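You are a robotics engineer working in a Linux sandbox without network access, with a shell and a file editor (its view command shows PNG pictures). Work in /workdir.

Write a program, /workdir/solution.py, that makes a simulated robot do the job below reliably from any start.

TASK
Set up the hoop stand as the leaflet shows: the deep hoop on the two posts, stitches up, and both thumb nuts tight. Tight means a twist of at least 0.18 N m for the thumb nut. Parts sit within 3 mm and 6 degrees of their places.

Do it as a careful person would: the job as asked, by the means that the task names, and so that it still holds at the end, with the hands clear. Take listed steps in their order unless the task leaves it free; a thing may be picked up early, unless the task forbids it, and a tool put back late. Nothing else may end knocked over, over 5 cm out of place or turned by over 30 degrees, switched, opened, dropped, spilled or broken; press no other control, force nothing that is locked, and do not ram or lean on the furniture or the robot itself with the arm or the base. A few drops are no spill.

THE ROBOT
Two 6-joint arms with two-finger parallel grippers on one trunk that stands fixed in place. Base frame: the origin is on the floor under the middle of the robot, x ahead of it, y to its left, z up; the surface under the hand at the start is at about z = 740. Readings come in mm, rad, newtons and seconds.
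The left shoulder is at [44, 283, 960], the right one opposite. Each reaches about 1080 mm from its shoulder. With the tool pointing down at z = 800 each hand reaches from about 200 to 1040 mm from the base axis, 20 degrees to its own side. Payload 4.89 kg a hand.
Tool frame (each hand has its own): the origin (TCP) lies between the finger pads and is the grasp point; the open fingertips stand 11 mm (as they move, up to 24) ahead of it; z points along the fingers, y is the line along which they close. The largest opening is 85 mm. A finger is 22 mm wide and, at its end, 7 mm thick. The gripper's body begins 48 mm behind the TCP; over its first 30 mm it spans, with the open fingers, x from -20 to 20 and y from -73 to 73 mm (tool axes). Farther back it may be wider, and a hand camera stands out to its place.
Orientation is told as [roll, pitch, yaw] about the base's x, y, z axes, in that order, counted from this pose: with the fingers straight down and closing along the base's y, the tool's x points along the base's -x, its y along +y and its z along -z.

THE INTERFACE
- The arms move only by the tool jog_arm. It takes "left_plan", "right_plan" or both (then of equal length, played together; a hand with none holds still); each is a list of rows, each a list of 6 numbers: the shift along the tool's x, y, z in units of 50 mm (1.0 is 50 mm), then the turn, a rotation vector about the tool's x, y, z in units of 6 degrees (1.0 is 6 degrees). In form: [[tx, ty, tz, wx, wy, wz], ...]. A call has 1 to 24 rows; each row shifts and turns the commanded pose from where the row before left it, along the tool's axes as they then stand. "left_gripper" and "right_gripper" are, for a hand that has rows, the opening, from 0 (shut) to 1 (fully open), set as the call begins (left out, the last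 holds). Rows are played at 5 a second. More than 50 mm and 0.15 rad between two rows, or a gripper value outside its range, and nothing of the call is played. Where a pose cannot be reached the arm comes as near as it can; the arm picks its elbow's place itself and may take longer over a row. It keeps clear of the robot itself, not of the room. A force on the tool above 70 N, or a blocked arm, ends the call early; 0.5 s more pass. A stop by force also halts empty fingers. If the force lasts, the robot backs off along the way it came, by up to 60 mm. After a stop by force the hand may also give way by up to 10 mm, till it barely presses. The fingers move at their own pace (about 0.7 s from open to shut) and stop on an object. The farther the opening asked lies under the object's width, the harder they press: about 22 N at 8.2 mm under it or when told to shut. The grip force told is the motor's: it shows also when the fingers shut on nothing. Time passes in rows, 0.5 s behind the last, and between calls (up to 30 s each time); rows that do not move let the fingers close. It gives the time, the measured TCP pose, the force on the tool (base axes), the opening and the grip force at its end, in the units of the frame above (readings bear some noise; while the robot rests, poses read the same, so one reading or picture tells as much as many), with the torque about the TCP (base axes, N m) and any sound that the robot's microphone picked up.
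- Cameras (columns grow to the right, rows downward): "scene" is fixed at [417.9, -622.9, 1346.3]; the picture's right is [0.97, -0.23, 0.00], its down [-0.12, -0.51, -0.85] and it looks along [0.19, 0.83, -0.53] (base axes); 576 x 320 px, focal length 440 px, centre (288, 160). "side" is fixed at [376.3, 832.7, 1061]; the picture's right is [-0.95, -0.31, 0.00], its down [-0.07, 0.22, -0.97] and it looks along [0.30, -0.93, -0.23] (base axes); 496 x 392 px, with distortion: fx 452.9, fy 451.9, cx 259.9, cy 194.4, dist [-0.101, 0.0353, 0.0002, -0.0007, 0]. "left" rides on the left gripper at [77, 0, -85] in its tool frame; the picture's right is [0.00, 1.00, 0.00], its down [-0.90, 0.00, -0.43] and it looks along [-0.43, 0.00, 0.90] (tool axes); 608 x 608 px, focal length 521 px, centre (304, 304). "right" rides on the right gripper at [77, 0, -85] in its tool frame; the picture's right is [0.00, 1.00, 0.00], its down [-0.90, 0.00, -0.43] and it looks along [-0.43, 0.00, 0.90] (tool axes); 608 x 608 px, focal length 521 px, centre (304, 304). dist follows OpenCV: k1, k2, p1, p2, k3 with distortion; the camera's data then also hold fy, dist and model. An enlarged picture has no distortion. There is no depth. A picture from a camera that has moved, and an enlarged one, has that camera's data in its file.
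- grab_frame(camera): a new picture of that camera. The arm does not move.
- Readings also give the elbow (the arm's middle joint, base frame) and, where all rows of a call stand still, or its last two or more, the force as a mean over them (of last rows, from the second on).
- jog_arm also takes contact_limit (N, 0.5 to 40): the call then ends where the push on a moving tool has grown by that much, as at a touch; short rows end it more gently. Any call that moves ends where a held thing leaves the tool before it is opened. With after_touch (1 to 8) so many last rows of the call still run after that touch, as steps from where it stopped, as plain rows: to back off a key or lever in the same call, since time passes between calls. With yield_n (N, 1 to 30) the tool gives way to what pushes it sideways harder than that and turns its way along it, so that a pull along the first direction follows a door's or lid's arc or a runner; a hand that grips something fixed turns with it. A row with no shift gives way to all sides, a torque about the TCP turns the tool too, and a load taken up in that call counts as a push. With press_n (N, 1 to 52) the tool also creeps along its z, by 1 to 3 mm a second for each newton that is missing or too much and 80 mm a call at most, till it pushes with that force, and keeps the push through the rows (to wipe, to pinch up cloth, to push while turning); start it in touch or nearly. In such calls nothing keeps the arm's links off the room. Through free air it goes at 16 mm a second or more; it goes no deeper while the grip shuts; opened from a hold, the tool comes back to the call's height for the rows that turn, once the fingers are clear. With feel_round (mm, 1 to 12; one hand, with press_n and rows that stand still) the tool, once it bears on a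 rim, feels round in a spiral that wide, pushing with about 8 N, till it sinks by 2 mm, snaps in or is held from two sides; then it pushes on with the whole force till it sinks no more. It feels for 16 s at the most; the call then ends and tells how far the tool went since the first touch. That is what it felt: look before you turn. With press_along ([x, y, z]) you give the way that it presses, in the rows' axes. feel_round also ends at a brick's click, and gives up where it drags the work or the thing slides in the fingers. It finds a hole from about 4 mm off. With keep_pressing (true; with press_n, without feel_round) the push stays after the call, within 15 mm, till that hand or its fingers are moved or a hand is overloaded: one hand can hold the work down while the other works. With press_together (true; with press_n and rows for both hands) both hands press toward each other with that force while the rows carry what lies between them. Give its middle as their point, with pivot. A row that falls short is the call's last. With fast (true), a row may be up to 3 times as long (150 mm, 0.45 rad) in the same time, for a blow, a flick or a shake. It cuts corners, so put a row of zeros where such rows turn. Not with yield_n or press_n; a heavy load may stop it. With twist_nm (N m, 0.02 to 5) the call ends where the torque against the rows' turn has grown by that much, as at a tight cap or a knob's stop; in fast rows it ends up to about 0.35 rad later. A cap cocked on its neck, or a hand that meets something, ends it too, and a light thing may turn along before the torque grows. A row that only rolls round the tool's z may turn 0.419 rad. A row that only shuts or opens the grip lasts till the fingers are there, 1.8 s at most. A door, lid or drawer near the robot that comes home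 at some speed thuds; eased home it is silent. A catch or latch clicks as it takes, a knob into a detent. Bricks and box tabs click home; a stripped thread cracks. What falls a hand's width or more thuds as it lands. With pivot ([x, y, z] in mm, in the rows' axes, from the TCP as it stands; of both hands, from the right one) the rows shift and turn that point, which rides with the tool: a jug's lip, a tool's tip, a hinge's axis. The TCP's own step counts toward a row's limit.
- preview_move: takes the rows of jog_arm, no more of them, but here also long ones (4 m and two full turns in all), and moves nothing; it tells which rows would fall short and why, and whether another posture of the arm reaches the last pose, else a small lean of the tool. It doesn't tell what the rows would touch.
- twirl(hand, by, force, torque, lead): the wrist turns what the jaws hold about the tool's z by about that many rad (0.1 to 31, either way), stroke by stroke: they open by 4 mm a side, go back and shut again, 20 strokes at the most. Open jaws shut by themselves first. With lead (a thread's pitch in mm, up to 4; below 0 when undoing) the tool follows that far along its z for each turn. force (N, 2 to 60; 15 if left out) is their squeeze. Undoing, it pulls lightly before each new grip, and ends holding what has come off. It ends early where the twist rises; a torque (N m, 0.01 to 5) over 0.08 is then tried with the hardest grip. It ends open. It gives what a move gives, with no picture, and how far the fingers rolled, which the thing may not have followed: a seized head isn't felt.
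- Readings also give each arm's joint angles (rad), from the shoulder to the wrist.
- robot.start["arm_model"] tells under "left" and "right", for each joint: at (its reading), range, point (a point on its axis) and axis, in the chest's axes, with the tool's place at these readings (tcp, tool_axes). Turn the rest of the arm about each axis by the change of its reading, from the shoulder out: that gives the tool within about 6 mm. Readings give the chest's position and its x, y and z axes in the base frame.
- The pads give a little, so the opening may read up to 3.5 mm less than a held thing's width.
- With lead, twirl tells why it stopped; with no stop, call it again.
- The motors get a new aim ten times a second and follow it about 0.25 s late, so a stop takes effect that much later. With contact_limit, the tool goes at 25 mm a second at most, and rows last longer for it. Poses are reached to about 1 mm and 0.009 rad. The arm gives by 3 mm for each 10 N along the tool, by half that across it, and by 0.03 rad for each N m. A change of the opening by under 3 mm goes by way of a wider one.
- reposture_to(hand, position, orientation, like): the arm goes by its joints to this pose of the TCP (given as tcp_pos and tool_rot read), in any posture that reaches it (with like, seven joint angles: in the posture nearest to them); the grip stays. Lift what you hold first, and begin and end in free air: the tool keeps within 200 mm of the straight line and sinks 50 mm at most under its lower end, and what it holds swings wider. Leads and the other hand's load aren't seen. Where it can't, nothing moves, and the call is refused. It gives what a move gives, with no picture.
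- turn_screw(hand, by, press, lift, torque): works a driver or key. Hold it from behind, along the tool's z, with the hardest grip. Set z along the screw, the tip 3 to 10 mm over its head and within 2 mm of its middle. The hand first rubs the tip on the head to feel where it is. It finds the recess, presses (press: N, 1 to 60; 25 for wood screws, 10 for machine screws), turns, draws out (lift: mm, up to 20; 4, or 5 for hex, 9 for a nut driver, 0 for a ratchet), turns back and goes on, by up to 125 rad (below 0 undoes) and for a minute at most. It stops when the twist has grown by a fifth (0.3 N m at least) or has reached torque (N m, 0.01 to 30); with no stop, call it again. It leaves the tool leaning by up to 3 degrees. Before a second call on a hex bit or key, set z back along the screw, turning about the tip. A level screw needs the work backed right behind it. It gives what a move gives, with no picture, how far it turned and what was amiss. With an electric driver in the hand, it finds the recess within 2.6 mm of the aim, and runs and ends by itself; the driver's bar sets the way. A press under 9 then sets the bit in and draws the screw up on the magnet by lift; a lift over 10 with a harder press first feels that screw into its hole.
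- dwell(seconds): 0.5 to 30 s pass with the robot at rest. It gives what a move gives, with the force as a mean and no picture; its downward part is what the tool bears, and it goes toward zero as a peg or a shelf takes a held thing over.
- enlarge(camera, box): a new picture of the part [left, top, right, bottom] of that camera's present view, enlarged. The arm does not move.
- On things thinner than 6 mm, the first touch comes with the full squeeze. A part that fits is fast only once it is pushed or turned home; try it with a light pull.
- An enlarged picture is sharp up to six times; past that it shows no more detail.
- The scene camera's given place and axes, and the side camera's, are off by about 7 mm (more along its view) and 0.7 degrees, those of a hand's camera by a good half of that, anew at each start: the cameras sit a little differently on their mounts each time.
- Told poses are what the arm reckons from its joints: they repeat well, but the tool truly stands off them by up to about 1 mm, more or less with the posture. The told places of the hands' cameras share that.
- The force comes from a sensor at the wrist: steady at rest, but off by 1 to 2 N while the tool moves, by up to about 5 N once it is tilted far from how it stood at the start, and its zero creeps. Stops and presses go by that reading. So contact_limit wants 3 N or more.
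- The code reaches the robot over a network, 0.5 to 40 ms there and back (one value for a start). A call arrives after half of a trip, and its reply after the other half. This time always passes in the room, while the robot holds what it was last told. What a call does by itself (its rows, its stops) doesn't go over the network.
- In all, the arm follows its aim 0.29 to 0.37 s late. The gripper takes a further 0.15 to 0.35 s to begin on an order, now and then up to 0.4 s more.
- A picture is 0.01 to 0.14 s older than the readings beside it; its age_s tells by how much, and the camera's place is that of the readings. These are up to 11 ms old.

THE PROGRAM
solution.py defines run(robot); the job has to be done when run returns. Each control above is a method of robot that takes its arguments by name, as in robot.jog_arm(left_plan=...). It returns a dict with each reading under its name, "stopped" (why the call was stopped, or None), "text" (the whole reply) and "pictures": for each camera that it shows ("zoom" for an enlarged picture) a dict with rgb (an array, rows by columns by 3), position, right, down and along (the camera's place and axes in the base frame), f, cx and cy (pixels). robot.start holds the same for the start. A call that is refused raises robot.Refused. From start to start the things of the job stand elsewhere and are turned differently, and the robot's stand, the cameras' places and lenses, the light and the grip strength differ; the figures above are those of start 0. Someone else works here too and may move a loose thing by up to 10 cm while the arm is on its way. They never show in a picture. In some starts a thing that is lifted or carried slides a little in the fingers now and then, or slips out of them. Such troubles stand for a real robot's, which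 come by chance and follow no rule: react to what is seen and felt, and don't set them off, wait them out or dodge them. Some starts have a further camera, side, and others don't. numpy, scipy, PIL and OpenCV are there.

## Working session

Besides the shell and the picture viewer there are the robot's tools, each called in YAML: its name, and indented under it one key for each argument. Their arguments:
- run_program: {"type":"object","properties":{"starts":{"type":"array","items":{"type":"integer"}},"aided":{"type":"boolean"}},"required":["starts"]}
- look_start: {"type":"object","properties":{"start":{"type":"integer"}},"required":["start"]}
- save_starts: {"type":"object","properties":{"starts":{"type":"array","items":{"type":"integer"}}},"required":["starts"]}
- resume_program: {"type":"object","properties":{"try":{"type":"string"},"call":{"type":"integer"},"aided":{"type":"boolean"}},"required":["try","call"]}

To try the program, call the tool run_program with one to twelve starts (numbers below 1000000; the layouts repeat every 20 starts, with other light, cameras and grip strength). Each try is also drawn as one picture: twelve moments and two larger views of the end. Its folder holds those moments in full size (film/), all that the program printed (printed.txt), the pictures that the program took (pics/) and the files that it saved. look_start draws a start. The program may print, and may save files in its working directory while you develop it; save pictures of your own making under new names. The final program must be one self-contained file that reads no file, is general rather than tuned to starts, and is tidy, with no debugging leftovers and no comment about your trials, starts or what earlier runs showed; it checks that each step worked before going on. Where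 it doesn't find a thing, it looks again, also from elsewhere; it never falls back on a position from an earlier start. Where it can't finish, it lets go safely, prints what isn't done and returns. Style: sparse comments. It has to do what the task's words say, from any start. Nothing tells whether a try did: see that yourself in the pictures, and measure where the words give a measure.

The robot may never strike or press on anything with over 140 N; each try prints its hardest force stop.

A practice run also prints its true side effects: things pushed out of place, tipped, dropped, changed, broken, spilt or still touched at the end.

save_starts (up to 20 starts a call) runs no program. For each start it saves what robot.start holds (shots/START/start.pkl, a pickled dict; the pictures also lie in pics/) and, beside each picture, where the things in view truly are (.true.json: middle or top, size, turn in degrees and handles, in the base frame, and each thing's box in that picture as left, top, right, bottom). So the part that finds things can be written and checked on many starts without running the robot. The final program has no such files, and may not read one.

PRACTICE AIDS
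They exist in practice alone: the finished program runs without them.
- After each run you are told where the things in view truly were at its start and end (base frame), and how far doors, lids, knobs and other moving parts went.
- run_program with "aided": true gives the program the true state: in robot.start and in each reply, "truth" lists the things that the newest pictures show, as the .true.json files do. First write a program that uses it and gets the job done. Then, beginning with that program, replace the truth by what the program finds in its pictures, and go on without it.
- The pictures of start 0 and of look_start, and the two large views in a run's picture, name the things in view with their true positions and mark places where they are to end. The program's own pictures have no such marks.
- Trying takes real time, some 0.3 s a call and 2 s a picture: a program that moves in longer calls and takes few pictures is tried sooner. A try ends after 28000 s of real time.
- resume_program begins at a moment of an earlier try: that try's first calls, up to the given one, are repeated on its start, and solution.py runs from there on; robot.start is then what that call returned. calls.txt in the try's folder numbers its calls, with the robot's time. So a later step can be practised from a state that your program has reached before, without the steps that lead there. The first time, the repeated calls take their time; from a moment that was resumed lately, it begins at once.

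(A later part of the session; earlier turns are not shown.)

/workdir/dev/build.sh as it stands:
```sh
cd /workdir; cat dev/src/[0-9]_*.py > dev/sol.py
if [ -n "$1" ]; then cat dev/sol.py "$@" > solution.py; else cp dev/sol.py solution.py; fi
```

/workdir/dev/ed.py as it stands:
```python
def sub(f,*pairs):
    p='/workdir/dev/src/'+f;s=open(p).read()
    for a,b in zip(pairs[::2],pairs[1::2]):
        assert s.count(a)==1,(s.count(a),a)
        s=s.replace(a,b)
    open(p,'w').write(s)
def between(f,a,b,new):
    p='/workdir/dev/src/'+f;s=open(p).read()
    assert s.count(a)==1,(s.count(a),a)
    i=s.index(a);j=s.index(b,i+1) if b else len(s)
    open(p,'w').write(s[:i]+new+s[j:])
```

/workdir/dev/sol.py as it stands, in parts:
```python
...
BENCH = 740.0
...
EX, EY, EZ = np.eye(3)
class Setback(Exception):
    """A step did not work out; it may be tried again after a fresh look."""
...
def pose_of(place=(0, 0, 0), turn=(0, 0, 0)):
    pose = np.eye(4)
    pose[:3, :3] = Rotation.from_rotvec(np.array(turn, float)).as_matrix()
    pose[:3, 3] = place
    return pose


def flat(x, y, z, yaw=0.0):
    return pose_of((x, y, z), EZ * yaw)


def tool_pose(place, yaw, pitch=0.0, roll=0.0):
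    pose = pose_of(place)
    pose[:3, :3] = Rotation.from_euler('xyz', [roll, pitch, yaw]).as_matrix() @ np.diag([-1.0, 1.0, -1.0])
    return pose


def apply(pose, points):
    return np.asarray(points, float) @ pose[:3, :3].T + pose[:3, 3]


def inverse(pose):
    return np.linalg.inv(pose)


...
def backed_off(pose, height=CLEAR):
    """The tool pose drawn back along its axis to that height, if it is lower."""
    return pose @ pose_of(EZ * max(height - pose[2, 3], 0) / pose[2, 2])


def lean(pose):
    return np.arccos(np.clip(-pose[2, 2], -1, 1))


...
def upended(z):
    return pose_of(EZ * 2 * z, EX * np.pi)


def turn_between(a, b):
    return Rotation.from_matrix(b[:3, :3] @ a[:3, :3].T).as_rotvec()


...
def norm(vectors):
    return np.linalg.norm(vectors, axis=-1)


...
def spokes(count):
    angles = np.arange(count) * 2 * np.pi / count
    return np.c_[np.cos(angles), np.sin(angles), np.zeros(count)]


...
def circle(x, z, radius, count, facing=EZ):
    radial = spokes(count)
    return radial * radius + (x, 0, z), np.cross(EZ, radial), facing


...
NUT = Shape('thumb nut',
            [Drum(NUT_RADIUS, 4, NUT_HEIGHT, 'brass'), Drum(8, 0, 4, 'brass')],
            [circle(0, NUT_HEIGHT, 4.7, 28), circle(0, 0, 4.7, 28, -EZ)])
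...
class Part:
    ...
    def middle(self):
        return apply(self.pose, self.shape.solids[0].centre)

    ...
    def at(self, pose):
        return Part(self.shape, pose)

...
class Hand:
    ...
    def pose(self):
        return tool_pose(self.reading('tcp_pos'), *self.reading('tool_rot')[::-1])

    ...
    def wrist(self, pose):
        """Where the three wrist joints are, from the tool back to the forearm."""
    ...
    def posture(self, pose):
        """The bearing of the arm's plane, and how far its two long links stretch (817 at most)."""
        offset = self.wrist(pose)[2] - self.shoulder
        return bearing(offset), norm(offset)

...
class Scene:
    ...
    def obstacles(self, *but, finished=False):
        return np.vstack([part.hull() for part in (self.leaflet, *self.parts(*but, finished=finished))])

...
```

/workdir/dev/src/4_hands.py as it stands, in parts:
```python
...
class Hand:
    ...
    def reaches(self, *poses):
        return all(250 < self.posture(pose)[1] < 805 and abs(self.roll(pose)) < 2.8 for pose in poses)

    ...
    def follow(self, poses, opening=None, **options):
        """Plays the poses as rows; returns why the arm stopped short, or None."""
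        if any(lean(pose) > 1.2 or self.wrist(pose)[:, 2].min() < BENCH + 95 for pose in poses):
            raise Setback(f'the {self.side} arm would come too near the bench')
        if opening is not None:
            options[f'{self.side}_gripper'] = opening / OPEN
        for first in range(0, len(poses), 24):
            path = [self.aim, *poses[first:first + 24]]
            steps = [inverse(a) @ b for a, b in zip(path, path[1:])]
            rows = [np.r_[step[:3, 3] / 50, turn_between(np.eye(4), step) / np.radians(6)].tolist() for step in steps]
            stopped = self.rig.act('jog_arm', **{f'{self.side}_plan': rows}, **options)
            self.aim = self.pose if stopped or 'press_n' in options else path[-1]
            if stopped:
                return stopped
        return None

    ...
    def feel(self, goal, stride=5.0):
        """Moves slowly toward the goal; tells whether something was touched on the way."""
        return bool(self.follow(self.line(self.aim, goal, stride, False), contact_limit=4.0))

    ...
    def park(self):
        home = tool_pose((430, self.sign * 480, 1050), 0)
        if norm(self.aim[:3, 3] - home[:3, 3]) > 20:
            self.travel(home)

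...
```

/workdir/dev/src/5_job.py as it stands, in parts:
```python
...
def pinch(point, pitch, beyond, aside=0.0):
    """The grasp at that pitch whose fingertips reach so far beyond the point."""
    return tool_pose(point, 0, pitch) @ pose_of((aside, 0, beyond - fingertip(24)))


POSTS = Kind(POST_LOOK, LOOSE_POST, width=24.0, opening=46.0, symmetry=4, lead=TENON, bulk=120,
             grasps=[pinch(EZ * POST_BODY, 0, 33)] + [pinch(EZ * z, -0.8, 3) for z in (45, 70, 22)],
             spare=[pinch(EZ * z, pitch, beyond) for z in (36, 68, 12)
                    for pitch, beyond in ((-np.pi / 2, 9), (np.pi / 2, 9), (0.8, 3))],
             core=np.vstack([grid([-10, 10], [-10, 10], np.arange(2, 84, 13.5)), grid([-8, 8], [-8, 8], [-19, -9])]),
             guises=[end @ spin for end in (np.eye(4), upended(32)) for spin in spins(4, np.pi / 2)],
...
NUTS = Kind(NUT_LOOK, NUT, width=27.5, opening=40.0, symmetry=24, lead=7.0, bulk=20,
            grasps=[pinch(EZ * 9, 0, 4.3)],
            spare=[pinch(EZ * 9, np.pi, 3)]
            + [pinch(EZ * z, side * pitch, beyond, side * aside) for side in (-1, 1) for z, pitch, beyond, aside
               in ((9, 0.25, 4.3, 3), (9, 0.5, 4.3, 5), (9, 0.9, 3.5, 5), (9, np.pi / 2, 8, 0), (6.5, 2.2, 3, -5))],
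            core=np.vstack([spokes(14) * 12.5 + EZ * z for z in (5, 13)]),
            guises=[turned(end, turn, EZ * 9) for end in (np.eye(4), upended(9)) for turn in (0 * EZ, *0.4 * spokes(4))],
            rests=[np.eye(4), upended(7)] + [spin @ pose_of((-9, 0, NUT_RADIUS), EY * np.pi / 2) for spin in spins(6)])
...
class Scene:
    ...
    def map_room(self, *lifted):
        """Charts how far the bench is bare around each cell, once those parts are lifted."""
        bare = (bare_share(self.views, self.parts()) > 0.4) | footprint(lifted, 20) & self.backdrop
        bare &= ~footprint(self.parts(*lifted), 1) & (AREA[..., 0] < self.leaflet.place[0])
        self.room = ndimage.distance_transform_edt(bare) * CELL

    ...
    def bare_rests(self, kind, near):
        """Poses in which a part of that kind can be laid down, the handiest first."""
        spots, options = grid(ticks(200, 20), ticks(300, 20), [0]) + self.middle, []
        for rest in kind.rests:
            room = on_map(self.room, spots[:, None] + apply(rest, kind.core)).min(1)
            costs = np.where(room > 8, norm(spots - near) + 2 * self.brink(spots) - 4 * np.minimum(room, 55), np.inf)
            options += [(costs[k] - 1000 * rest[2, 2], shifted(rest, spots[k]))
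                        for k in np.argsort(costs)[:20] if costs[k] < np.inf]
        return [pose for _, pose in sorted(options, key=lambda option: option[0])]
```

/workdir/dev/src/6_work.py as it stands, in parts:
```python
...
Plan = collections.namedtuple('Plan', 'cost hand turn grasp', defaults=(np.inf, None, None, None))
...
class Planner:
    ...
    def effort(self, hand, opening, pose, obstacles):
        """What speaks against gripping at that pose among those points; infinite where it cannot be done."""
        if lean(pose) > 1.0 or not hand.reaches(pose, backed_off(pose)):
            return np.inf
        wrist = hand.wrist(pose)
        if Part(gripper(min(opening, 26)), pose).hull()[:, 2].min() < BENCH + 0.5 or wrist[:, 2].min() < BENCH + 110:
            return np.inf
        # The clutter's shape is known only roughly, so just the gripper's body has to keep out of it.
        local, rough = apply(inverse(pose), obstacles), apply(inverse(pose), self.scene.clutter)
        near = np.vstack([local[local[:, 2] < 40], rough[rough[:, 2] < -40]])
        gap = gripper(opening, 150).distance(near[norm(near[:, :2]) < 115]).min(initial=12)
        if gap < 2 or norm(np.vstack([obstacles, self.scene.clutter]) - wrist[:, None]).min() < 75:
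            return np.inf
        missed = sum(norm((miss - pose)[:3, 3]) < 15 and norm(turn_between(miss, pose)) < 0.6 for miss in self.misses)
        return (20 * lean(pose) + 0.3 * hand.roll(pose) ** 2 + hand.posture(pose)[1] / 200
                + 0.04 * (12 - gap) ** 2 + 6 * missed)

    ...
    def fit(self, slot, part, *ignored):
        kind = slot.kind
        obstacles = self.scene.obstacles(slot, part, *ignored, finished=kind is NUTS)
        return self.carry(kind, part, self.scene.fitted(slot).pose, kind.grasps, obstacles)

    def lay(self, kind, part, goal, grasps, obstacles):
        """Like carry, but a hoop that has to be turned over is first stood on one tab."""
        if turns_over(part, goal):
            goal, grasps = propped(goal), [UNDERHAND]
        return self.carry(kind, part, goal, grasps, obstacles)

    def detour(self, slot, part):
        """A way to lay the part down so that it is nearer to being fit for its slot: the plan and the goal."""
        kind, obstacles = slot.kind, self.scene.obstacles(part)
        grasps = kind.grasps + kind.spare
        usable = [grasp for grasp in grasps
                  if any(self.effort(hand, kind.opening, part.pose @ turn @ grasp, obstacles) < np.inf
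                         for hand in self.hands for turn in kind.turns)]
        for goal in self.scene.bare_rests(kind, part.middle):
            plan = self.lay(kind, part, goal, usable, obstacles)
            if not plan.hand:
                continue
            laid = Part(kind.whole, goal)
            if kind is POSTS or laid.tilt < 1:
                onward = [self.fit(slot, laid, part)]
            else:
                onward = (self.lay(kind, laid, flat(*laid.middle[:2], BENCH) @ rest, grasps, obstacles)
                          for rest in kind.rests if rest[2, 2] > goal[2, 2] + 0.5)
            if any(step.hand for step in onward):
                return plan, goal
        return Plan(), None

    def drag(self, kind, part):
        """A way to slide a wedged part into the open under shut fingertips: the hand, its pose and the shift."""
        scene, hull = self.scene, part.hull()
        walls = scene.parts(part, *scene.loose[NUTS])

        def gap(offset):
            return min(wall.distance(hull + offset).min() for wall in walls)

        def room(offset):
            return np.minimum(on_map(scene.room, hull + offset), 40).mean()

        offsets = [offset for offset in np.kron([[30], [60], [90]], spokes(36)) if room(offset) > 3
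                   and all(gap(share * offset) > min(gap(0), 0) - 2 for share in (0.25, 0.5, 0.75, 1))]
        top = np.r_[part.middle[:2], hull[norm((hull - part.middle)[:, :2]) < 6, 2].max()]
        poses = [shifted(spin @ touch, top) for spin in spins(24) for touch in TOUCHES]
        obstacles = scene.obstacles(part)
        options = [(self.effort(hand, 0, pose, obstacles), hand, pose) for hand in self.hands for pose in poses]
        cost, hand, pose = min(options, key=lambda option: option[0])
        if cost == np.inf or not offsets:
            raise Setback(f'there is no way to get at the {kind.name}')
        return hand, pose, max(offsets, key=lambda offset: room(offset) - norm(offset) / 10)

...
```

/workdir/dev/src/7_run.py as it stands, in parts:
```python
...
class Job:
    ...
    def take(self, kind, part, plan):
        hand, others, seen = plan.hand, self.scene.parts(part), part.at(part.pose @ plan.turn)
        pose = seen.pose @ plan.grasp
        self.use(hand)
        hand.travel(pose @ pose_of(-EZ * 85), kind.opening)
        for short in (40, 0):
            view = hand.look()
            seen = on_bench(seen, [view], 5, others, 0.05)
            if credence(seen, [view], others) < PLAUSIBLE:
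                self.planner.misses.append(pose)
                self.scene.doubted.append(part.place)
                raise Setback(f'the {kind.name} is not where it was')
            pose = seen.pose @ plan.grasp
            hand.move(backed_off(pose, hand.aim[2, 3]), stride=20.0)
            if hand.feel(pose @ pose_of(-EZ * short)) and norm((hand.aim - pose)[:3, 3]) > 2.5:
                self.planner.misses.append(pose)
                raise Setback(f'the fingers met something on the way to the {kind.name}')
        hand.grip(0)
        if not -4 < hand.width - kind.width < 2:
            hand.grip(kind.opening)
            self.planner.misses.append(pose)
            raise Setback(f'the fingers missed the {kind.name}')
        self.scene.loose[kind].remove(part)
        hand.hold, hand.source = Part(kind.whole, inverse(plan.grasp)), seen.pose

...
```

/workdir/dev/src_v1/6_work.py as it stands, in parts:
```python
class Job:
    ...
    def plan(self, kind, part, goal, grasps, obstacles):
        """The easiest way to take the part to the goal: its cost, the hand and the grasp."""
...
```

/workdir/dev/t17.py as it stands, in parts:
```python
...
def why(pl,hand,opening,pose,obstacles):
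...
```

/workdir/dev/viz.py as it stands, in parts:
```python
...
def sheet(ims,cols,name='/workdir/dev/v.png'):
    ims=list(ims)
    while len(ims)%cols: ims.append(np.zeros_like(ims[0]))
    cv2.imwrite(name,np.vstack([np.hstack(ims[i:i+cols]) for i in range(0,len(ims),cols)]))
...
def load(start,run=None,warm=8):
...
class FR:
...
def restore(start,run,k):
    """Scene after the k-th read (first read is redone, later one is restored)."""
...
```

```bash
cd /workdir/dev; export OMP_NUM_THREADS=1; grep -h 'out of reach' ../runs/020_start22/log.txt ../runs/021_start8/log.txt ../runs/023_start104/log.txt ../runs/024_start119/log.txt ../runs/032_start1086/log.txt ../runs/032_start1027/log.txt| sed -e 's/, /,/g' -e 's/ F \[.*\] w/ w/' -e "s/hand out of reach,approached as far as the arm can//" | cut -c1-170 | awk 'NR%3==1'; cat > e1.py <<'EOF'
from ed import *
sub('4_hands.py',
"""            self.aim = self.pose if stopped or 'press_n' in options else path[-1]
            if stopped:
                return stopped
""","""            halted = stopped or 'out of reach' in self.rig.readings['text']
            self.aim = self.pose if halted or 'press_n' in options else path[-1]
            if halted:
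                return stopped
""",
'"""Plays the poses as rows; returns why the arm stopped short, or None."""','"""Plays the poses as rows, as far as the arm reaches them; returns why it was stopped, or None."""',
"home = tool_pose((430, self.sign * 480, 1050), 0)","home = tool_pose((330, self.sign * 620, 1050), 0)")
sub('7_run.py',
"""            if hand.feel(pose @ pose_of(-EZ * short)) and norm((hand.aim - pose)[:3, 3]) > 2.5:
                self.planner.misses.append(pose)
                raise Setback(f'the fingers met something on the way to the {kind.name}')
""","""            hand.feel(pose @ pose_of(-EZ * short))
            if norm((hand.aim - pose)[:3, 3]) > short + 2.5:
                self.planner.misses.append(pose)
                raise Setback(f'the fingers did not get to the {kind.name}')
""")
sub('6_work.py',
"""        if lean(pose) > 1.0 or not hand.reaches(pose, backed_off(pose)):
""","""        missed = sum(norm((miss - pose)[:3, 3]) < 15 and norm(turn_between(miss, pose)) < 0.6 for miss in self.misses)
        if missed > 2 or lean(pose) > 1.0 or not hand.reaches(pose, backed_off(pose)):
""",
"""            return np.inf
        missed = sum(norm((miss - pose)[:3, 3]) < 15 and norm(turn_between(miss, pose)) < 0.6 for miss in self.misses)
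""","""            return np.inf
""")
between('5_job.py',"            spare=[pinch(EZ * 9, np.pi, 3)]","            core=np.vstack([spokes(14)",
"""            spare=[pinch(EZ * 9, np.pi, 3)]
            + [pinch(EZ * z, side * pitch, beyond, side * aside) for side in (-1, 1) for z, pitch, beyond, aside
               in ((9, 0.25, 4.3, 3), (11, 0.5, 3, -1), (11.5, 0.85, 3, 0), (9, np.pi / 2, 8, 0), (6.5, 2.2, 3, -5),
                   (5, 2.64, 3, 0))],
""")
EOF
python3 e1.py; cd ..; sh dev/build.sh; cd dev; cat > t18.py <<'EOF'
from viz import *
for st,run,k in ((102,24,-1),(114,24,8),(1002,32,-1),(1027,32,-1),(104,23,5),(104,23,6),(112,23,3),(112,23,5),(134,25,-1),(119,24,-1)):
    sc,pl,L,last=restore(st,run,k)
    for p in sc.loose[NUTS]:
        if p.tilt<1 and run==23: continue
        if st==114: sc.loose[NUTS][0]=p=Part(NUT,flat(812,-11,740)@upended(7))
        for _ in range(4):
            t=time.time();sc.map_room(p);plan,goal=pl.detour(sc.slots[4],p)
            print(st,k,p.middle.round(),round(p.tilt),np.round(plan.cost),None if goal is None else (goal[:3,3].round(),goal[2,2].round()),round(time.time()-t))
            if goal is None or goal[2,2]>.5: break
            sc.loose[NUTS][sc.loose[NUTS].index(p)]=p=Part(NUT,goal)
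EOF
python3 t18.py
```

```text
  #230 jog_arm r 24 {'right_gripper': 1.0} t 582.8 [498.4,351.7,1009.3] [0.003,-0.407,-0.229] w 85.1 0.1  {'right ': 'row 24 (row 24: the arm would meet the other arm; sh
  #282 jog_arm r 20 {} t 737.4 [425.3,161.4,840.1] [0.002,0.895,2.625] w 42.0 0.0  {'right ': 'row 11 (row 11: the arm would meet the other arm; short by 20.0 mm and 0.0 
  #130 jog_arm r 2 {} t 335.5 [262.4,128.8,927.6] [0.0,-0.728,-0.307] w 46.5 0.0  {'right ': 'row 1 (row 1: the arm would meet the other arm; short by 19.0 mm and 0.017 r
  #329 jog_arm r 24 {'right_gripper': 0.47} t 849.8 [550.7,218.4,946.3] [0.003,0.731,2.042] w 39.6 0.1  {'right ': 'row 11 (row 11: the arm would meet the other arm; shor
  #338 jog_arm r 21 {} t 870.1 [551.6,218.5,945.8] [0.002,0.731,2.049] w 39.6 0.1  {'right ': 'row 6 (row 6: the arm would meet the other arm; short by 3.0 mm and 0.035 r
  #353 jog_arm r 20 {} t 959.1 [557.4,217.9,908.3] [-0.005,0.897,2.356] w 41.7 0.0  {'right ': 'row 17 (row 17: the arm would meet the other arm; short by 6.0 mm and 0.0 
  #372 jog_arm l 5 {} t 1007.3 [418.2,-214.2,881.1] [0.0,0.852,-2.881] w 0.0 24.8  {'left ': 'row 1 (row 1: the arm would meet the other arm; short by 5.0 mm and 0.0 rad)
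  #434 jog_arm l 19 {} t 1225.5 [419.4,-212.4,881.0] [0.003,0.854,-2.876] w 0.0 22.6  {'left ': 'row 13 (row 13: the arm would meet the other arm; short by 3.0 mm and 0.0
  #465 jog_arm l 4 {} t 1327.0 [415.8,-214.4,885.9] [-0.002,0.851,-2.878] w 0.0 25.2  {'left ': 'row 1 (row 1: the arm would meet the other arm; short by 7.0 mm and 0.0 r
  #526 jog_arm l 19 {} t 1521.6 [413.5,-214.8,887.6] [0.002,0.848,-2.873] w 0.0 24.9  {'left ': 'row 14 (row 14: the arm would meet the other arm; short by 10.0 mm and 0.
102 -1 [658.00 155.00 749.00] 0 31.0 (array([595.00, 160.00, 740.00]), np.float64(1.0)) 3
114 8 [812.00 -11.00 745.00] 3 inf None 13
1002 -1 [631.00   0.00 749.00] 0 31.0 (array([576.00,  -1.00, 740.00]), np.float64(1.0)) 4
1027 -1 [ 631.00 -162.00  749.00] 0 inf None 3
104 5 [ 445.00 -109.00  745.00] 3 7.0 (array([458.00, -23.00, 754.00]), np.float64(-1.0)) 21
104 5 [458.00 -23.00 745.00] 3 42.0 (array([494.00,  69.00, 754.00]), np.float64(0.0)) 17
104 5 [498.00  77.00 754.00] 2 40.0 (array([518.00, 117.00, 740.00]), np.float64(1.0)) 2
104 6 [445.00 -97.00 745.00] 3 7.0 (array([458.00, -23.00, 754.00]), np.float64(-1.0)) 26
104 6 [458.00 -23.00 745.00] 3 42.0 (array([494.00,  69.00, 754.00]), np.float64(0.0)) 20
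104 6 [498.00  77.00 754.00] 2 40.0 (array([518.00, 117.00, 740.00]), np.float64(1.0)) 2
112 3 [588.00   4.00 745.00] 3 11.0 (array([773.00,  41.00, 754.00]), np.float64(-1.0)) 90
112 3 [773.00  41.00 745.00] 3 8.0 (array([773.00,  41.00, 754.00]), np.float64(-1.0)) 15
112 3 [773.00  41.00 745.00] 3 8.0 (array([773.00,  41.00, 754.00]), np.float64(-1.0)) 15
112 3 [773.00  41.00 745.00] 3 8.0 (array([773.00,  41.00, 754.00]), np.float64(-1.0)) 14
112 5 [558.00 -92.00 745.00] 3 7.0 (array([573.00, -59.00, 754.00]), np.float64(-1.0)) 15
112 5 [573.00 -59.00 745.00] 3 7.0 (array([573.00, -39.00, 754.00]), np.float64(-1.0)) 20
112 5 [573.00 -39.00 745.00] 3 7.0 (array([573.00, -39.00, 754.00]), np.float64(-1.0)) 22
112 5 [573.00 -39.00 745.00] 3 7.0 (array([573.00, -39.00, 754.00]), np.float64(-1.0)) 21
119 -1 [788.00 144.00 745.00] 3 45.0 (array([755.00, 141.00, 754.00]), np.float64(0.0)) 6
119 -1 [751.00 149.00 754.00] 2 41.0 (array([711.00, 149.00, 740.00]), np.float64(1.0)) 2
```

View /workdir/runs/032_start1086/film.png

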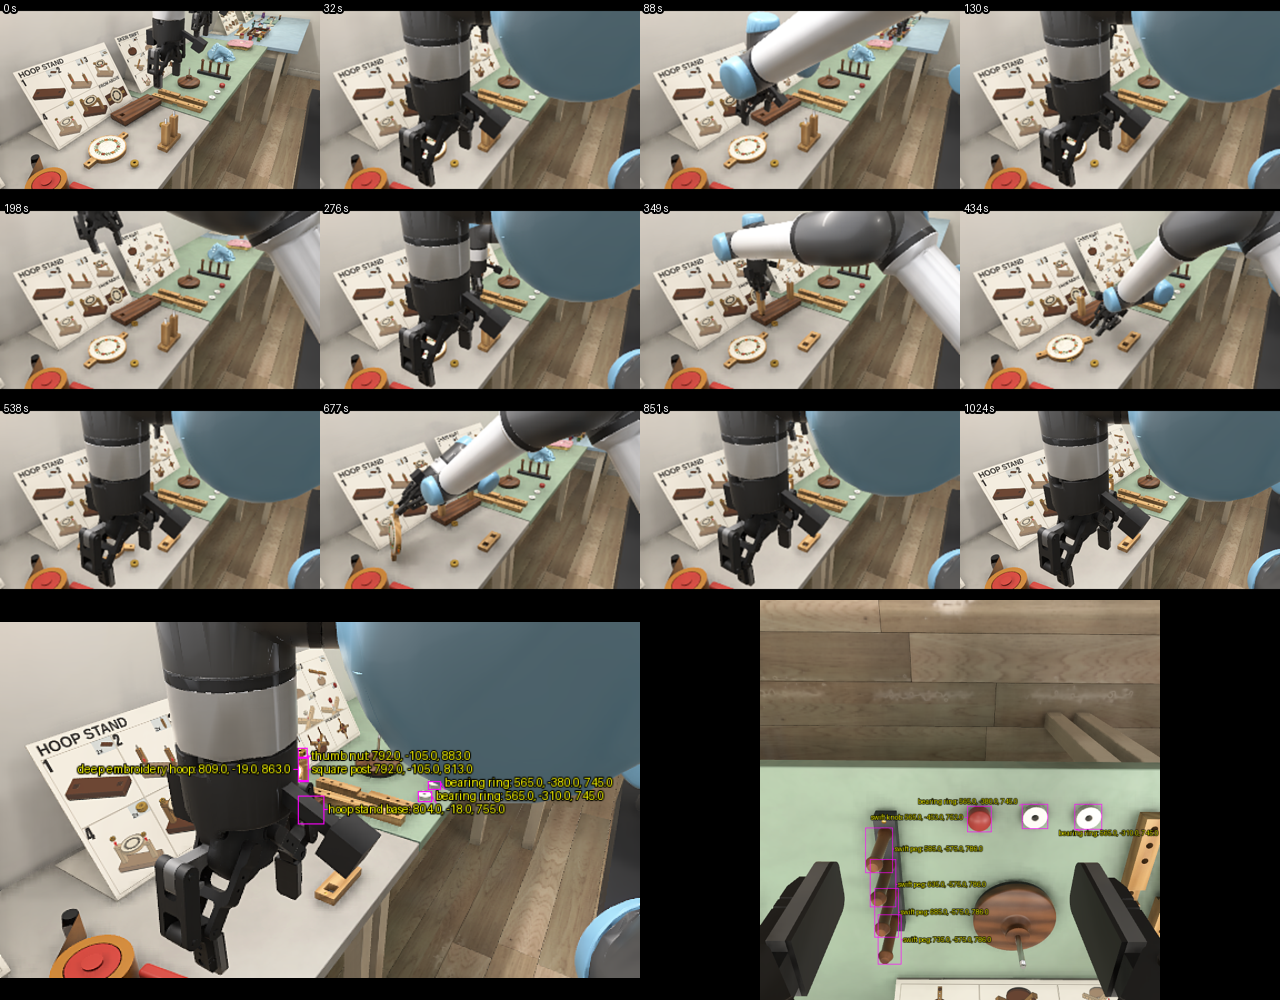

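```bash
cd /workdir/dev; export OMP_NUM_THREADS=1; python3 - <<'EOF'
from viz import *
P=[];ims=[]
for d in sorted(glob.glob('/workdir/shots/*')):
    st=pickle.load(open(d+'/start.pkl','rb'));pics=st['pictures']
    for a,b in(('scene','side'),('side','scene')):
        if a in pics: P.append([a=='side',*pics[a]['position']])
        if a in pics and b in pics and len(ims)<3:
            c=pics[b];l=np.array([c['right'],c['down'],c['along']])@(np.array(pics[a]['position'])-c['position']);u=l[:2]/l[2]*c['f']+[c['cx'],c['cy']]
            h,w=c['rgb'].shape[:2]
            if l[2]>0 and 20<u[0]<w-20 and 15<u[1]<h:
                im=np.ascontiguousarray(c['rgb'][...,::-1]);cv2.circle(im,tuple(u.astype(int)),14,(0,0,255),1);ims.append(cv2.resize(im,(450,330)))
P=np.array(P)
for k in(0,1): print(np.percentile(np.abs(P[P[:,0]==k,1:]),[0,10,50,90,100],axis=0).T)
rig=FR(0)
for home in ((430,480),(330,620),(250,560),(200,600),(150,620)):
    out=[]
    for side in('left','right'):
        h=Hand(rig,side);pose=tool_pose((home[0],h.sign*home[1],1050),0);pts=np.vstack([h.wrist(pose),pose[:3,3],pose[:3,3]+EZ*120])
        out.append(norm(P[:,None,1:]-pts).min())
    print(home,np.array(out),np.array(h.posture(pose)),h.wrist(pose)[2])
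if ims: sheet(ims,3)
print(len(ims))
EOF
```

```text
[[   5.60  108.16  254.00  867.63 1003.30]
 [  40.70  417.46  604.05  858.26 1043.70]
 [1307.00 1330.44 1434.80 1652.46 2036.80]]
[[   1.50   20.20  161.10  334.87  494.90]
 [ 475.40  553.64  714.75 1003.34 1874.30]
 [1040.70 1068.59 1163.10 1258.02 1434.90]]
(430, 480) [69.54 86.55] [ -0.53 415.70] [ 276.23 -545.65 1292.00]
(330, 620) [52.58  9.88] [ -1.05 391.89] [ 163.96 -600.35 1292.00]
(250, 560) [55.94 47.80] [ -1.24 345.15] [  90.70 -509.21 1292.00]
(200, 600) [48.95 25.35] [ -1.54 342.61] [  62.73 -504.54 1292.00]
(150, 620) [40.13 20.37] [ -1.80 340.08] [  42.83 -491.67 1292.00]
3
```

View /workdir/dev/v.png

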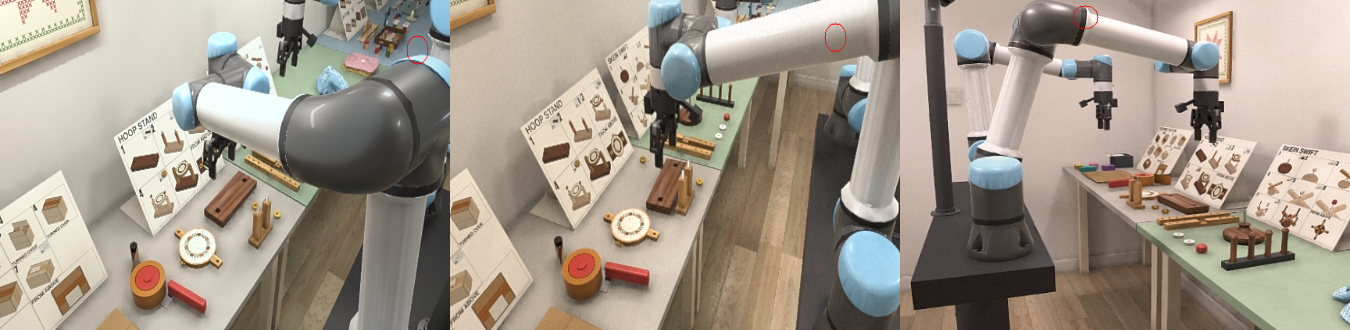

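```bash
cd /workdir/dev; export OMP_NUM_THREADS=1; cat > t24.py <<'EOF'
from viz import *
from t17 import why
import collections
def spare(t): return [pinch(EZ * 9, np.pi, 3)]+[pinch(EZ * z, side * pitch, beyond, side * aside) for side in (-1, 1) for z, pitch, beyond, aside in t]
new=NUTS.spare
for st,run,k in ((1027,32,-1),(114,24,8)):
    sc,pl,L,last=restore(st,run,k);p=sc.loose[NUTS][0]
    if st==114: sc.loose[NUTS][0]=p=Part(NUT,flat(812,-11,740)@upended(7))
    print(apply(inverse(sc.base.pose),p.middle),sc.base.yaw);ob=sc.obstacles(p)
    for i,g in enumerate(new[:7]):
        c=collections.Counter(why(pl,h,40,p.pose@t@g,ob) for h in pl.hands for t in NUTS.turns)
        print(i,{a:b for a,b in c.items() if a not in('reach','lean') and (a[:3]!='gap' or int(a[3:])>-6)})
NUTS.spare=spare(((9, 0.25, 4.3, 3), (9, 0.5, 4.3, 5), (9, 0.9, 3.5, 5), (9, np.pi / 2, 8, 0), (6.5, 2.2, 3, -5)))
for st,run,k in ((112,23,3),(112,23,5)):
    sc,pl,L,last=restore(st,run,k)
    for p in sc.loose[NUTS]:
        if p.tilt<1: continue
        for _ in range(3):
            t=time.time();sc.map_room(p);plan,goal=pl.detour(sc.slots[4],p)
            print(st,k,p.middle.round(),round(p.tilt),np.round(plan.cost),None if goal is None else (goal[:3,3].round(),goal[2,2].round()),round(time.time()-t))
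            if goal is None or goal[2,2]>.5: break
            sc.loose[NUTS][sc.loose[NUTS].index(p)]=p=Part(NUT,goal)
EOF
python3 t24.py
```

```text
[ 34.15  58.15 -21.12] 2.6046319474773396
0 {}
1 {}
2 {'gap-4': 2, 'gap-3': 4, 'gap-1': 2, 'gap-2': 1}
3 {'bench': 23}
4 {}
5 {}
6 {}
[ 15.85 -64.54 -24.74] 0.214080072376767
0 {}
1 {}
2 {}
3 {}
4 {}
5 {'wristlow': 8, 'gap-4': 1, 'OK': 2, 'gap-0': 1}
6 {}
112 3 [588.00   4.00 745.00] 3 11.0 (array([773.00,  41.00, 754.00]), np.float64(-1.0)) 35
112 3 [773.00  41.00 745.00] 3 8.0 (array([773.00,  41.00, 754.00]), np.float64(-1.0)) 11
112 3 [773.00  41.00 745.00] 3 8.0 (array([773.00,  41.00, 754.00]), np.float64(-1.0)) 10
112 5 [558.00 -92.00 745.00] 3 7.0 (array([573.00, -59.00, 754.00]), np.float64(-1.0)) 9
112 5 [573.00 -59.00 745.00] 3 7.0 (array([573.00, -39.00, 754.00]), np.float64(-1.0)) 15
112 5 [573.00 -39.00 745.00] 3 7.0 (array([573.00, -39.00, 754.00]), np.float64(-1.0)) 21
```

```bash
cd /workdir/dev; export OMP_NUM_THREADS=1; cat > e1.py <<'EOF'
from ed import *
between('5_job.py',"               in ((9, 0.25, 4.3, 3)","            core=np.vstack([spokes(14)",
"""               in ((9, 0.25, 4.3, 3), (11, 0.45, 3, -1), (12, 0.68, 3, -1), (9, 0.9, 3.5, 5), (9, np.pi / 2, 8, 0),
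                   (6.5, 2.2, 3, -5), (5, 2.64, 3, 0))],
""")
sub('5_job.py',"for k in np.argsort(costs)[:20] if","for k in np.argsort(costs)[np.r_[:10, 10:170:8]] if")
between('6_work.py',"            if not plan.hand:\n                continue","    def drag",
'''            if plan.hand and self.leads_on(slot, part, Part(kind.whole, goal), obstacles):
                return plan, goal
        return Plan(), None

    def leads_on(self, slot, part, laid, obstacles):
        """Whether the part, laid like that, can be fitted, if need be after turning it upright on the spot."""
        kind = slot.kind
        if kind is POSTS or laid.tilt < 1:
            return bool(self.fit(slot, laid, part).hand)
        goals = [flat(*laid.middle[:2], BENCH) @ rest for rest in kind.rests if rest[2, 2] > laid.pose[2, 2] + 0.5]
        return any(self.lay(kind, laid, goal, kind.grasps + kind.spare, obstacles).hand
                   and (goal[2, 2] > 0.5 or self.leads_on(slot, part, laid.at(goal), obstacles)) for goal in goals)

''')
sub('6_work.py',"""        grasps = kind.grasps + kind.spare
        usable = [grasp for grasp in grasps
""","""        usable = [grasp for grasp in kind.grasps + kind.spare
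""")
EOF
python3 e1.py; cd ..; sh dev/build.sh; cd dev; time python3 t18.py | sed 's/array//; s/np.float64//'
```

```text
102 -1 [658.00 155.00 749.00] 0 29.0 (([595.00, 160.00, 740.00]), (1.0)) 6
114 8 [812.00 -11.00 745.00] 3 45.0 (([633.00, -57.00, 754.00]), (0.0)) 25
114 8 [638.00 -65.00 754.00] 2 42.0 (([658.00, -85.00, 740.00]), (1.0)) 3
1002 -1 [631.00   0.00 749.00] 0 29.0 (([576.00,  -1.00, 740.00]), (1.0)) 6
1027 -1 [ 631.00 -162.00  749.00] 0 inf None 5
104 5 [ 445.00 -109.00  745.00] 3 42.0 (([494.00,  69.00, 754.00]), (0.0)) 24
104 5 [498.00  77.00 754.00] 2 39.0 (([518.00, 117.00, 740.00]), (1.0)) 3
104 6 [445.00 -97.00 745.00] 3 40.0 (([474.00,   9.00, 754.00]), (0.0)) 24
104 6 [478.00  17.00 754.00] 2 40.0 (([518.00, 117.00, 740.00]), (1.0)) 4
112 3 [588.00   4.00 745.00] 3 43.0 (([529.00, -11.00, 754.00]), (0.0)) 119
112 3 [533.00 -19.00 754.00] 2 43.0 (([573.00, -59.00, 740.00]), (1.0)) 3
112 5 [558.00 -92.00 745.00] 3 44.0 (([598.00, 313.00, 754.00]), (0.0)) 23
112 5 [593.00 321.00 754.00] 2 44.0 (([613.00, 341.00, 740.00]), (1.0)) 3
119 -1 [788.00 144.00 745.00] 3 45.0 (([755.00, 141.00, 754.00]), (0.0)) 8
119 -1 [751.00 149.00 754.00] 2 41.0 (([711.00, 149.00, 740.00]), (1.0)) 2
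real	5m9.704s
user	4m32.721s
sys	0m1.087s
```

```bash
cd /workdir; wc -l dev/src/*; cat dev/build.sh; cat dev/src/7_run.py
```

```text
  333 dev/src/1_shapes.py
  267 dev/src/2_vision.py
  177 dev/src/3_search.py
  185 dev/src/4_hands.py
  252 dev/src/5_job.py
  140 dev/src/6_work.py
  313 dev/src/7_run.py
 1667 total
cd /workdir; cat dev/src/[0-9]_*.py > dev/sol.py
if [ -n "$1" ]; then cat dev/sol.py "$@" > solution.py; else cp dev/sol.py solution.py; fi


# ---------------------------------------------------------------- the job

# Each stance is the place looked at (from the middle of the work), and the tool's yaw and pitch.
NEAR = ((0, 110, 0, 0.35), (20, 0, -1.5, 0.15), (60, -40, 0, 0.5), (0, 60, 0, -0.1))
WIDE = ((150, 120, -1.0, 0.4), (140, 280, 0, 0.3), (-100, 280, 0, 0.4), (0, 330, -1.5, 0.3))


class Job:
    def __init__(self, robot):
        self.rig, self.scene = Rig(robot), Scene()
        self.hands = [Hand(self.rig, side) for side in ('left', 'right')]
        self.planner = Planner(self.scene, self.hands)
        self.random = np.random.default_rng(0)
        self.setbacks = 0

    def use(self, hand):
        for other in self.hands:
            if other is not hand:
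                other.park()
        self.hands.sort(key=lambda other: other is not hand)

    def overlook(self, stances=NEAR):
        """Pictures of the bench from both hands; after setbacks, from ever other places."""
        views, roam = [], min(max(self.setbacks - 1, 0) / 2, 1)
        for hand in list(self.hands):
            self.use(hand)
            for stance in stances:
                x, y, yaw, pitch = stance + roam * self.random.uniform(-1, 1, 4) * (80, 100, 0.6, 0.2)
                views.append(hand.peer(self.scene.middle + (x, hand.sign * y, 0), 485, hand.sign * yaw, pitch))
        return views

    def get_bearings(self):
        """Finds the middle of the work, and calibrates each hand's camera on the hoop or the base."""
        views = self.overlook()
        found = {look: sightings(look, views)[:1] for look in (HOOP_LOOK, BASE_LOOK, POST_LOOK)}
        targets = [(look, part) for look in (HOOP_LOOK, BASE_LOOK) for part in found[look]]
        if not targets:
            raise Setback('neither the hoop nor the base was found')
        points = np.vstack([part.hull() for parts in found.values() for part in parts])
        self.scene.middle[:2] = (points.min(0) + points.max(0))[:2] / 2
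        for hand in [hand for hand in self.hands if not hand.mount.any()]:
            targets.sort(key=lambda target: norm(target[1].place - hand.shoulder))
            self.calibrate(hand, *targets[self.setbacks // 2 % len(targets)])

    def calibrate(self, hand, look, target):
        self.use(hand)
        fits = [(view, fit) for view in hand.circle_round(target.middle, 260) for fit in sightings(look, [view])[:1]]
        if len(fits) < 4:
            raise Setback(f'the {look.shape.name} is not where it was')
        hand.mount = calibrate(*zip(*fits), look.rests[0][2, 3])

    def survey(self):
        scene = self.scene
        if not all(hand.mount.any() for hand in self.hands):
            self.get_bearings()
        scene.read(self.overlook())
        if not scene.leaflet:
            scene.note_surroundings()
        if scene.missing():
            self.look_for_fallen()
        if scene.missing():
            scene.views += self.overlook(WIDE)
            self.look_for_fallen()
        scene.doubted.clear()
        scene.map_room()
        self.rig.headroom = max(CLEAR, scene.top() + 37)

    def look_for_fallen(self):
        scene = self.scene
        for cloud in scene.strays()[:2]:
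            if scene.missing():
                hand = min(self.hands, key=lambda hand: norm(hand.shoulder - cloud.mean(0)))
                self.use(hand)
                self.rig.headroom = max(self.rig.headroom, cloud[:, 2].max() + 20)
                views = hand.circle_round(cloud.mean(0), 270 + np.ptp(cloud, axis=0).max() / 2)
                known = len(scene.parts())
                for kind in scene.missing():
                    if len(cloud) > kind.bulk:
                        scene.identify(kind, cloud, views, self.random)
                if len(scene.parts()) == known:
                    scene.visited.append(cloud.mean(0))

    def take(self, kind, part, plan):
        hand, others, seen = plan.hand, self.scene.parts(part), part.at(part.pose @ plan.turn)
        pose = seen.pose @ plan.grasp
        self.use(hand)
        hand.travel(pose @ pose_of(-EZ * 85), kind.opening)
        for short in (40, 0):
            view = hand.look()
            seen = on_bench(seen, [view], 5, others, 0.05)
            if credence(seen, [view], others) < PLAUSIBLE:
                self.planner.misses.append(pose)
                self.scene.doubted.append(part.place)
                raise Setback(f'the {kind.name} is not where it was')
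            pose = seen.pose @ plan.grasp
            hand.move(backed_off(pose, hand.aim[2, 3]), stride=20.0)
            hand.feel(pose @ pose_of(-EZ * short))
            if norm((hand.aim - pose)[:3, 3]) > short + 2.5:
                self.planner.misses.append(pose)
                raise Setback(f'the fingers did not get to the {kind.name}')
        hand.grip(0)
        if not -4 < hand.width - kind.width < 2:
            hand.grip(kind.opening)
            self.planner.misses.append(pose)
            raise Setback(f'the fingers missed the {kind.name}')
        self.scene.loose[kind].remove(part)
        hand.hold, hand.source = Part(kind.whole, inverse(plan.grasp)), seen.pose

    def easiest_turn(self, hand, kind, goal):
        cost, turn = self.planner.best_turn(hand, kind, goal, inverse(hand.hold.pose), self.scene.obstacles())
        if cost == np.inf:
            raise Setback(f'the {hand.side} hand cannot get the {kind.name} to its place')
        return turn

    def bring(self, hand, goal):
        width = hand.width
        for pose in self.planner.route(hand, goal @ inverse(hand.hold.pose)):
            if not np.allclose(pose, hand.aim):
                hand.move(pose, stride=24.0)
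            if hand.width < width - 5:
                raise Setback(f'the {hand.hold.shape.name} has slipped')

    def hover(self, hand, goal):
        self.bring(hand, shifted(goal, EZ * HOVER))
        hand.watch_load(hand.look(), self.scene.parts())

    def set_down(self, hand, goal):
        """Lowers the load gently to the goal and lets go."""
        hand.feel(shifted(goal, -EZ) @ inverse(hand.hold.pose), 2.0)
        hand.release()

    def turn_over(self, hand, goal):
        """Stands the hoop on its far tab and lays it down from there, letting it pivot in the fingers."""
        grasp, hinge = inverse(hand.hold.pose), np.array([-SPAN, 0, TAB / 2])
        hand.feel(shifted(propped(goal), -EZ * 2) @ grasp, 2.0)
        if hand.follow([propped(goal, STEEP * (1 - share)) @ turned(grasp, EY * 2 * share, hinge)
                        for share in np.linspace(0, 0.95, 48)]):
            raise Setback('the hoop could not be laid down')
        hand.feel(shifted(hand.aim, -EZ * 14), 2.0)
        hand.release()

    def drag(self, kind, part):
        hand, pose, offset = self.planner.drag(kind, part)
        self.use(hand)
        hand.travel(pose, 0)
        if hand.feel(pose @ pose_of(-EZ * 8)) or hand.feel(shifted(pose, -EZ * 16), 1.0):
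            down = (-hand.aim[2, :3]).tolist()
            hand.follow(hand.line(hand.aim, shifted(hand.aim, offset), 4.0), press_n=5.0, press_along=down)
        hand.rise(self.rig.headroom)

    def shift(self, slot, part):
        kind = slot.kind
        self.scene.map_room(part)
        plan, goal = self.planner.detour(slot, part)
        if not plan.hand:
            self.drag(kind, part)
            raise Setback(f'the {kind.name} had to be slid clear')
        self.take(kind, part, plan)
        if turns_over(part, goal):
            self.hover(plan.hand, propped(goal))
            self.turn_over(plan.hand, goal)
        else:
            goal = goal @ self.easiest_turn(plan.hand, kind, goal)
            self.hover(plan.hand, goal)
            self.set_down(plan.hand, goal)
        self.scene.loose[kind].append(Part(kind.whole, goal))
        self.scene.map_room()

    def fetch(self, slot):
        """Takes a part for the slot, first laying it down elsewhere if need be; returns the hand."""
        kind, parts = slot.kind, self.scene.loose[slot.kind]
        if not parts:
            raise Setback(f'a {kind.name} was not found')
        for _ in range(4):
            plan, part = min(((self.planner.fit(slot, part), part) for part in parts),
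                             key=lambda option: (option[0].cost, self.scene.base.distance(option[1].hull()).min()))
            if plan.hand:
                self.take(kind, part, plan)
                return plan.hand
            self.shift(slot, part)
        raise Setback(f'no hand can take the {kind.name} to its place')

    def lower_onto(self, hand, slot):
        """Brings the load over its slot, lines it up by sight and lowers it until it rests."""
        kind, scene = slot.kind, self.scene
        turn = self.easiest_turn(hand, kind, scene.fitted(slot).pose)
        slot.tried, slot.tight = True, False
        self.bring(hand, shifted(scene.fitted(slot).pose @ turn, EZ * (kind.lead + HOVER)))
        rest, heights = kind.lead if kind is NUTS else 0.0, kind.whole.hull[:, 2]
        for x, y in ((0, 0), (1, 0), (-1, 0), (0, 1), (0, -1)):
            for gap in (HOVER, 4):
                view = hand.look()
                hand.watch_load(view, scene.parts())
                goal = scene.seat(slot, view, [hand.load]) @ turn
                pose = goal @ inverse(hand.hold.pose) @ flat(0.9 * x, 0.9 * y, 0, -0.005 * y)
                lift = EZ * (kind.lead + gap)
                hand.settle(shifted(pose, lift), apply(goal, EZ * heights.min()) + lift)
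            hand.feel(shifted(hand.aim, EZ * (rest - 1.5) - lift), 0.6 if kind is NUTS else 1.5)
            with contextlib.suppress(Setback):  # Little is to be seen of a post that has gone in.
                hand.watch_load(hand.look(), scene.parts())
            if apply(inverse(goal), hand.load.hull())[:, 2].max() < heights.max() + rest + kind.lead / 2:
                return goal
            hand.move(shifted(hand.aim, EZ * (kind.lead + 10)), stride=6.0)
        raise Setback(f'the {kind.name} would not go on')

    def start_thread(self, hand, goal):
        """Turns the nut onto the thread before the fingers first let go of it."""
        angles = np.linspace(0, min(2.7 + hand.roll(hand.aim), 2.4), 19)[1:]
        if hand.follow([shifted(turned(hand.aim, -EZ * angle, goal[:3, 3]), -EZ * 0.5 * angle) for angle in angles]):
            print('The thumb nut did not turn on freely.')

    def fill(self, slot):
        hand = self.fetch(slot)
        goal = self.lower_onto(hand, slot)
        if slot.kind is NUTS:
            self.start_thread(hand, goal)
        hand.release()
        hand.rise(CLEAR + 15)
        slot.filled = self.scene.holds(slot, [hand.look()])
        if not slot.filled:
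            raise Setback(f'the {slot.kind.name} did not stay in its place')

    def tighten(self, slot):
        """Runs the nut down until the wrist feels it tight and the camera sees it on its seat."""
        scene = self.scene
        place = scene.fitted(slot).pose @ NUTS.grasps[0]
        able = [hand for hand in self.hands if hand.posture(backed_off(place))[1] < 805]
        if not able:
            raise Setback('the stand is out of reach')
        hand = min(able, key=lambda hand: norm((hand.aim - place)[:3, 3]))
        self.use(hand)
        heading = hand.heading(place[:3, 3])
        yaw = heading + wrap(scene.base.yaw + 0.3 - heading, np.pi)

        def inspect():
            hand.travel(tool_pose(place[:3, 3] + EZ * 35, yaw), NUTS.opening)
            return scene.measure_nut(slot, hand.look())

        seat, proud = inspect()
        for twist in TWISTS:
            felt = self.run_down(hand, tool_pose(apply(seat, NUTS.grasps[0][:3, 3] + EZ * 2), yaw), proud, twist)
            seat, proud = inspect()
            slot.tight = felt and proud < 2.5
            if slot.tight:
                return
        raise Setback('the thumb nut does not get tight')

    def run_down(self, hand, pose, proud, twist):
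        """Twirls a nut that stands so far above its seat; tells whether the wrist felt that twist twice."""
        nut, felt = apply(pose, EZ * 20), 0
        hand.settle(shifted(pose, EZ * 20), nut)
        if hand.feel(shifted(hand.aim, -EZ * 20), 2.0):
            raise Setback('the fingers met something on the way to the thumb nut')
        for _ in range(max(int(proud / PITCH), 0) + 3):
            stopped = self.rig.act('twirl', hand=hand.side, by=7.8, force=15, torque=twist, lead=PITCH)
            hand.aim = hand.pose
            hand.settle(pose, nut)
            felt += 'rose to the torque' in (stopped or '')
            if felt == 2:
                return True
        return False

    def work(self):
        """Does what the last survey shows to be left, in the leaflet's order."""
        scene = self.scene
        for slot in scene.slots:
            if slot.kind is HOOPS and not slot.filled:
                # Nuts that the hoop would overhang are moved out first.
                for nut in list(scene.loose[NUTS]):
                    if not slot.tried and not any(self.planner.fit(later, nut).hand for later in scene.slots[3:]):
                        self.shift(scene.slots[3], nut)
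            if not slot.filled:
                self.fill(slot)
            if not slot.done:
                self.tighten(slot)

    def empty_hands(self):
        """Lays what is still held back where it came from."""
        for hand in self.hands:
            if hand.hold and hand.width > 4:
                with contextlib.suppress(Setback):
                    self.bring(hand, shifted(hand.source, EZ * 60))
                with contextlib.suppress(Setback):
                    hand.feel(shifted(hand.aim, EZ * (BENCH - hand.load.hull()[:, 2].min() - 1)), 2.0)
            if hand.hold or hand.reading('gripper_force') > 3:
                hand.release()

    def run(self):
        slots, most = self.scene.slots, 0
        while most < len(slots) and self.setbacks < PATIENCE:
            try:
                self.empty_hands()
                self.survey()
                self.work()
            except Setback as setback:
                print(f'Setback: {setback}.')
            progress = sum(slot.done for slot in slots)
            self.setbacks, most = 1 if progress > most else self.setbacks + 1, max(most, progress)
        with contextlib.suppress(Setback):
            self.empty_hands()
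            for hand in self.hands:
                hand.park()
        for slot in slots:
            if not slot.done:
                print(f'Not done: a {slot.kind.name} is not {"tight" if slot.filled else "in its place"}.')
        if all(slot.done for slot in slots):
            print('The hoop stand is set up.')


def run(robot):
    Job(robot).run()
```

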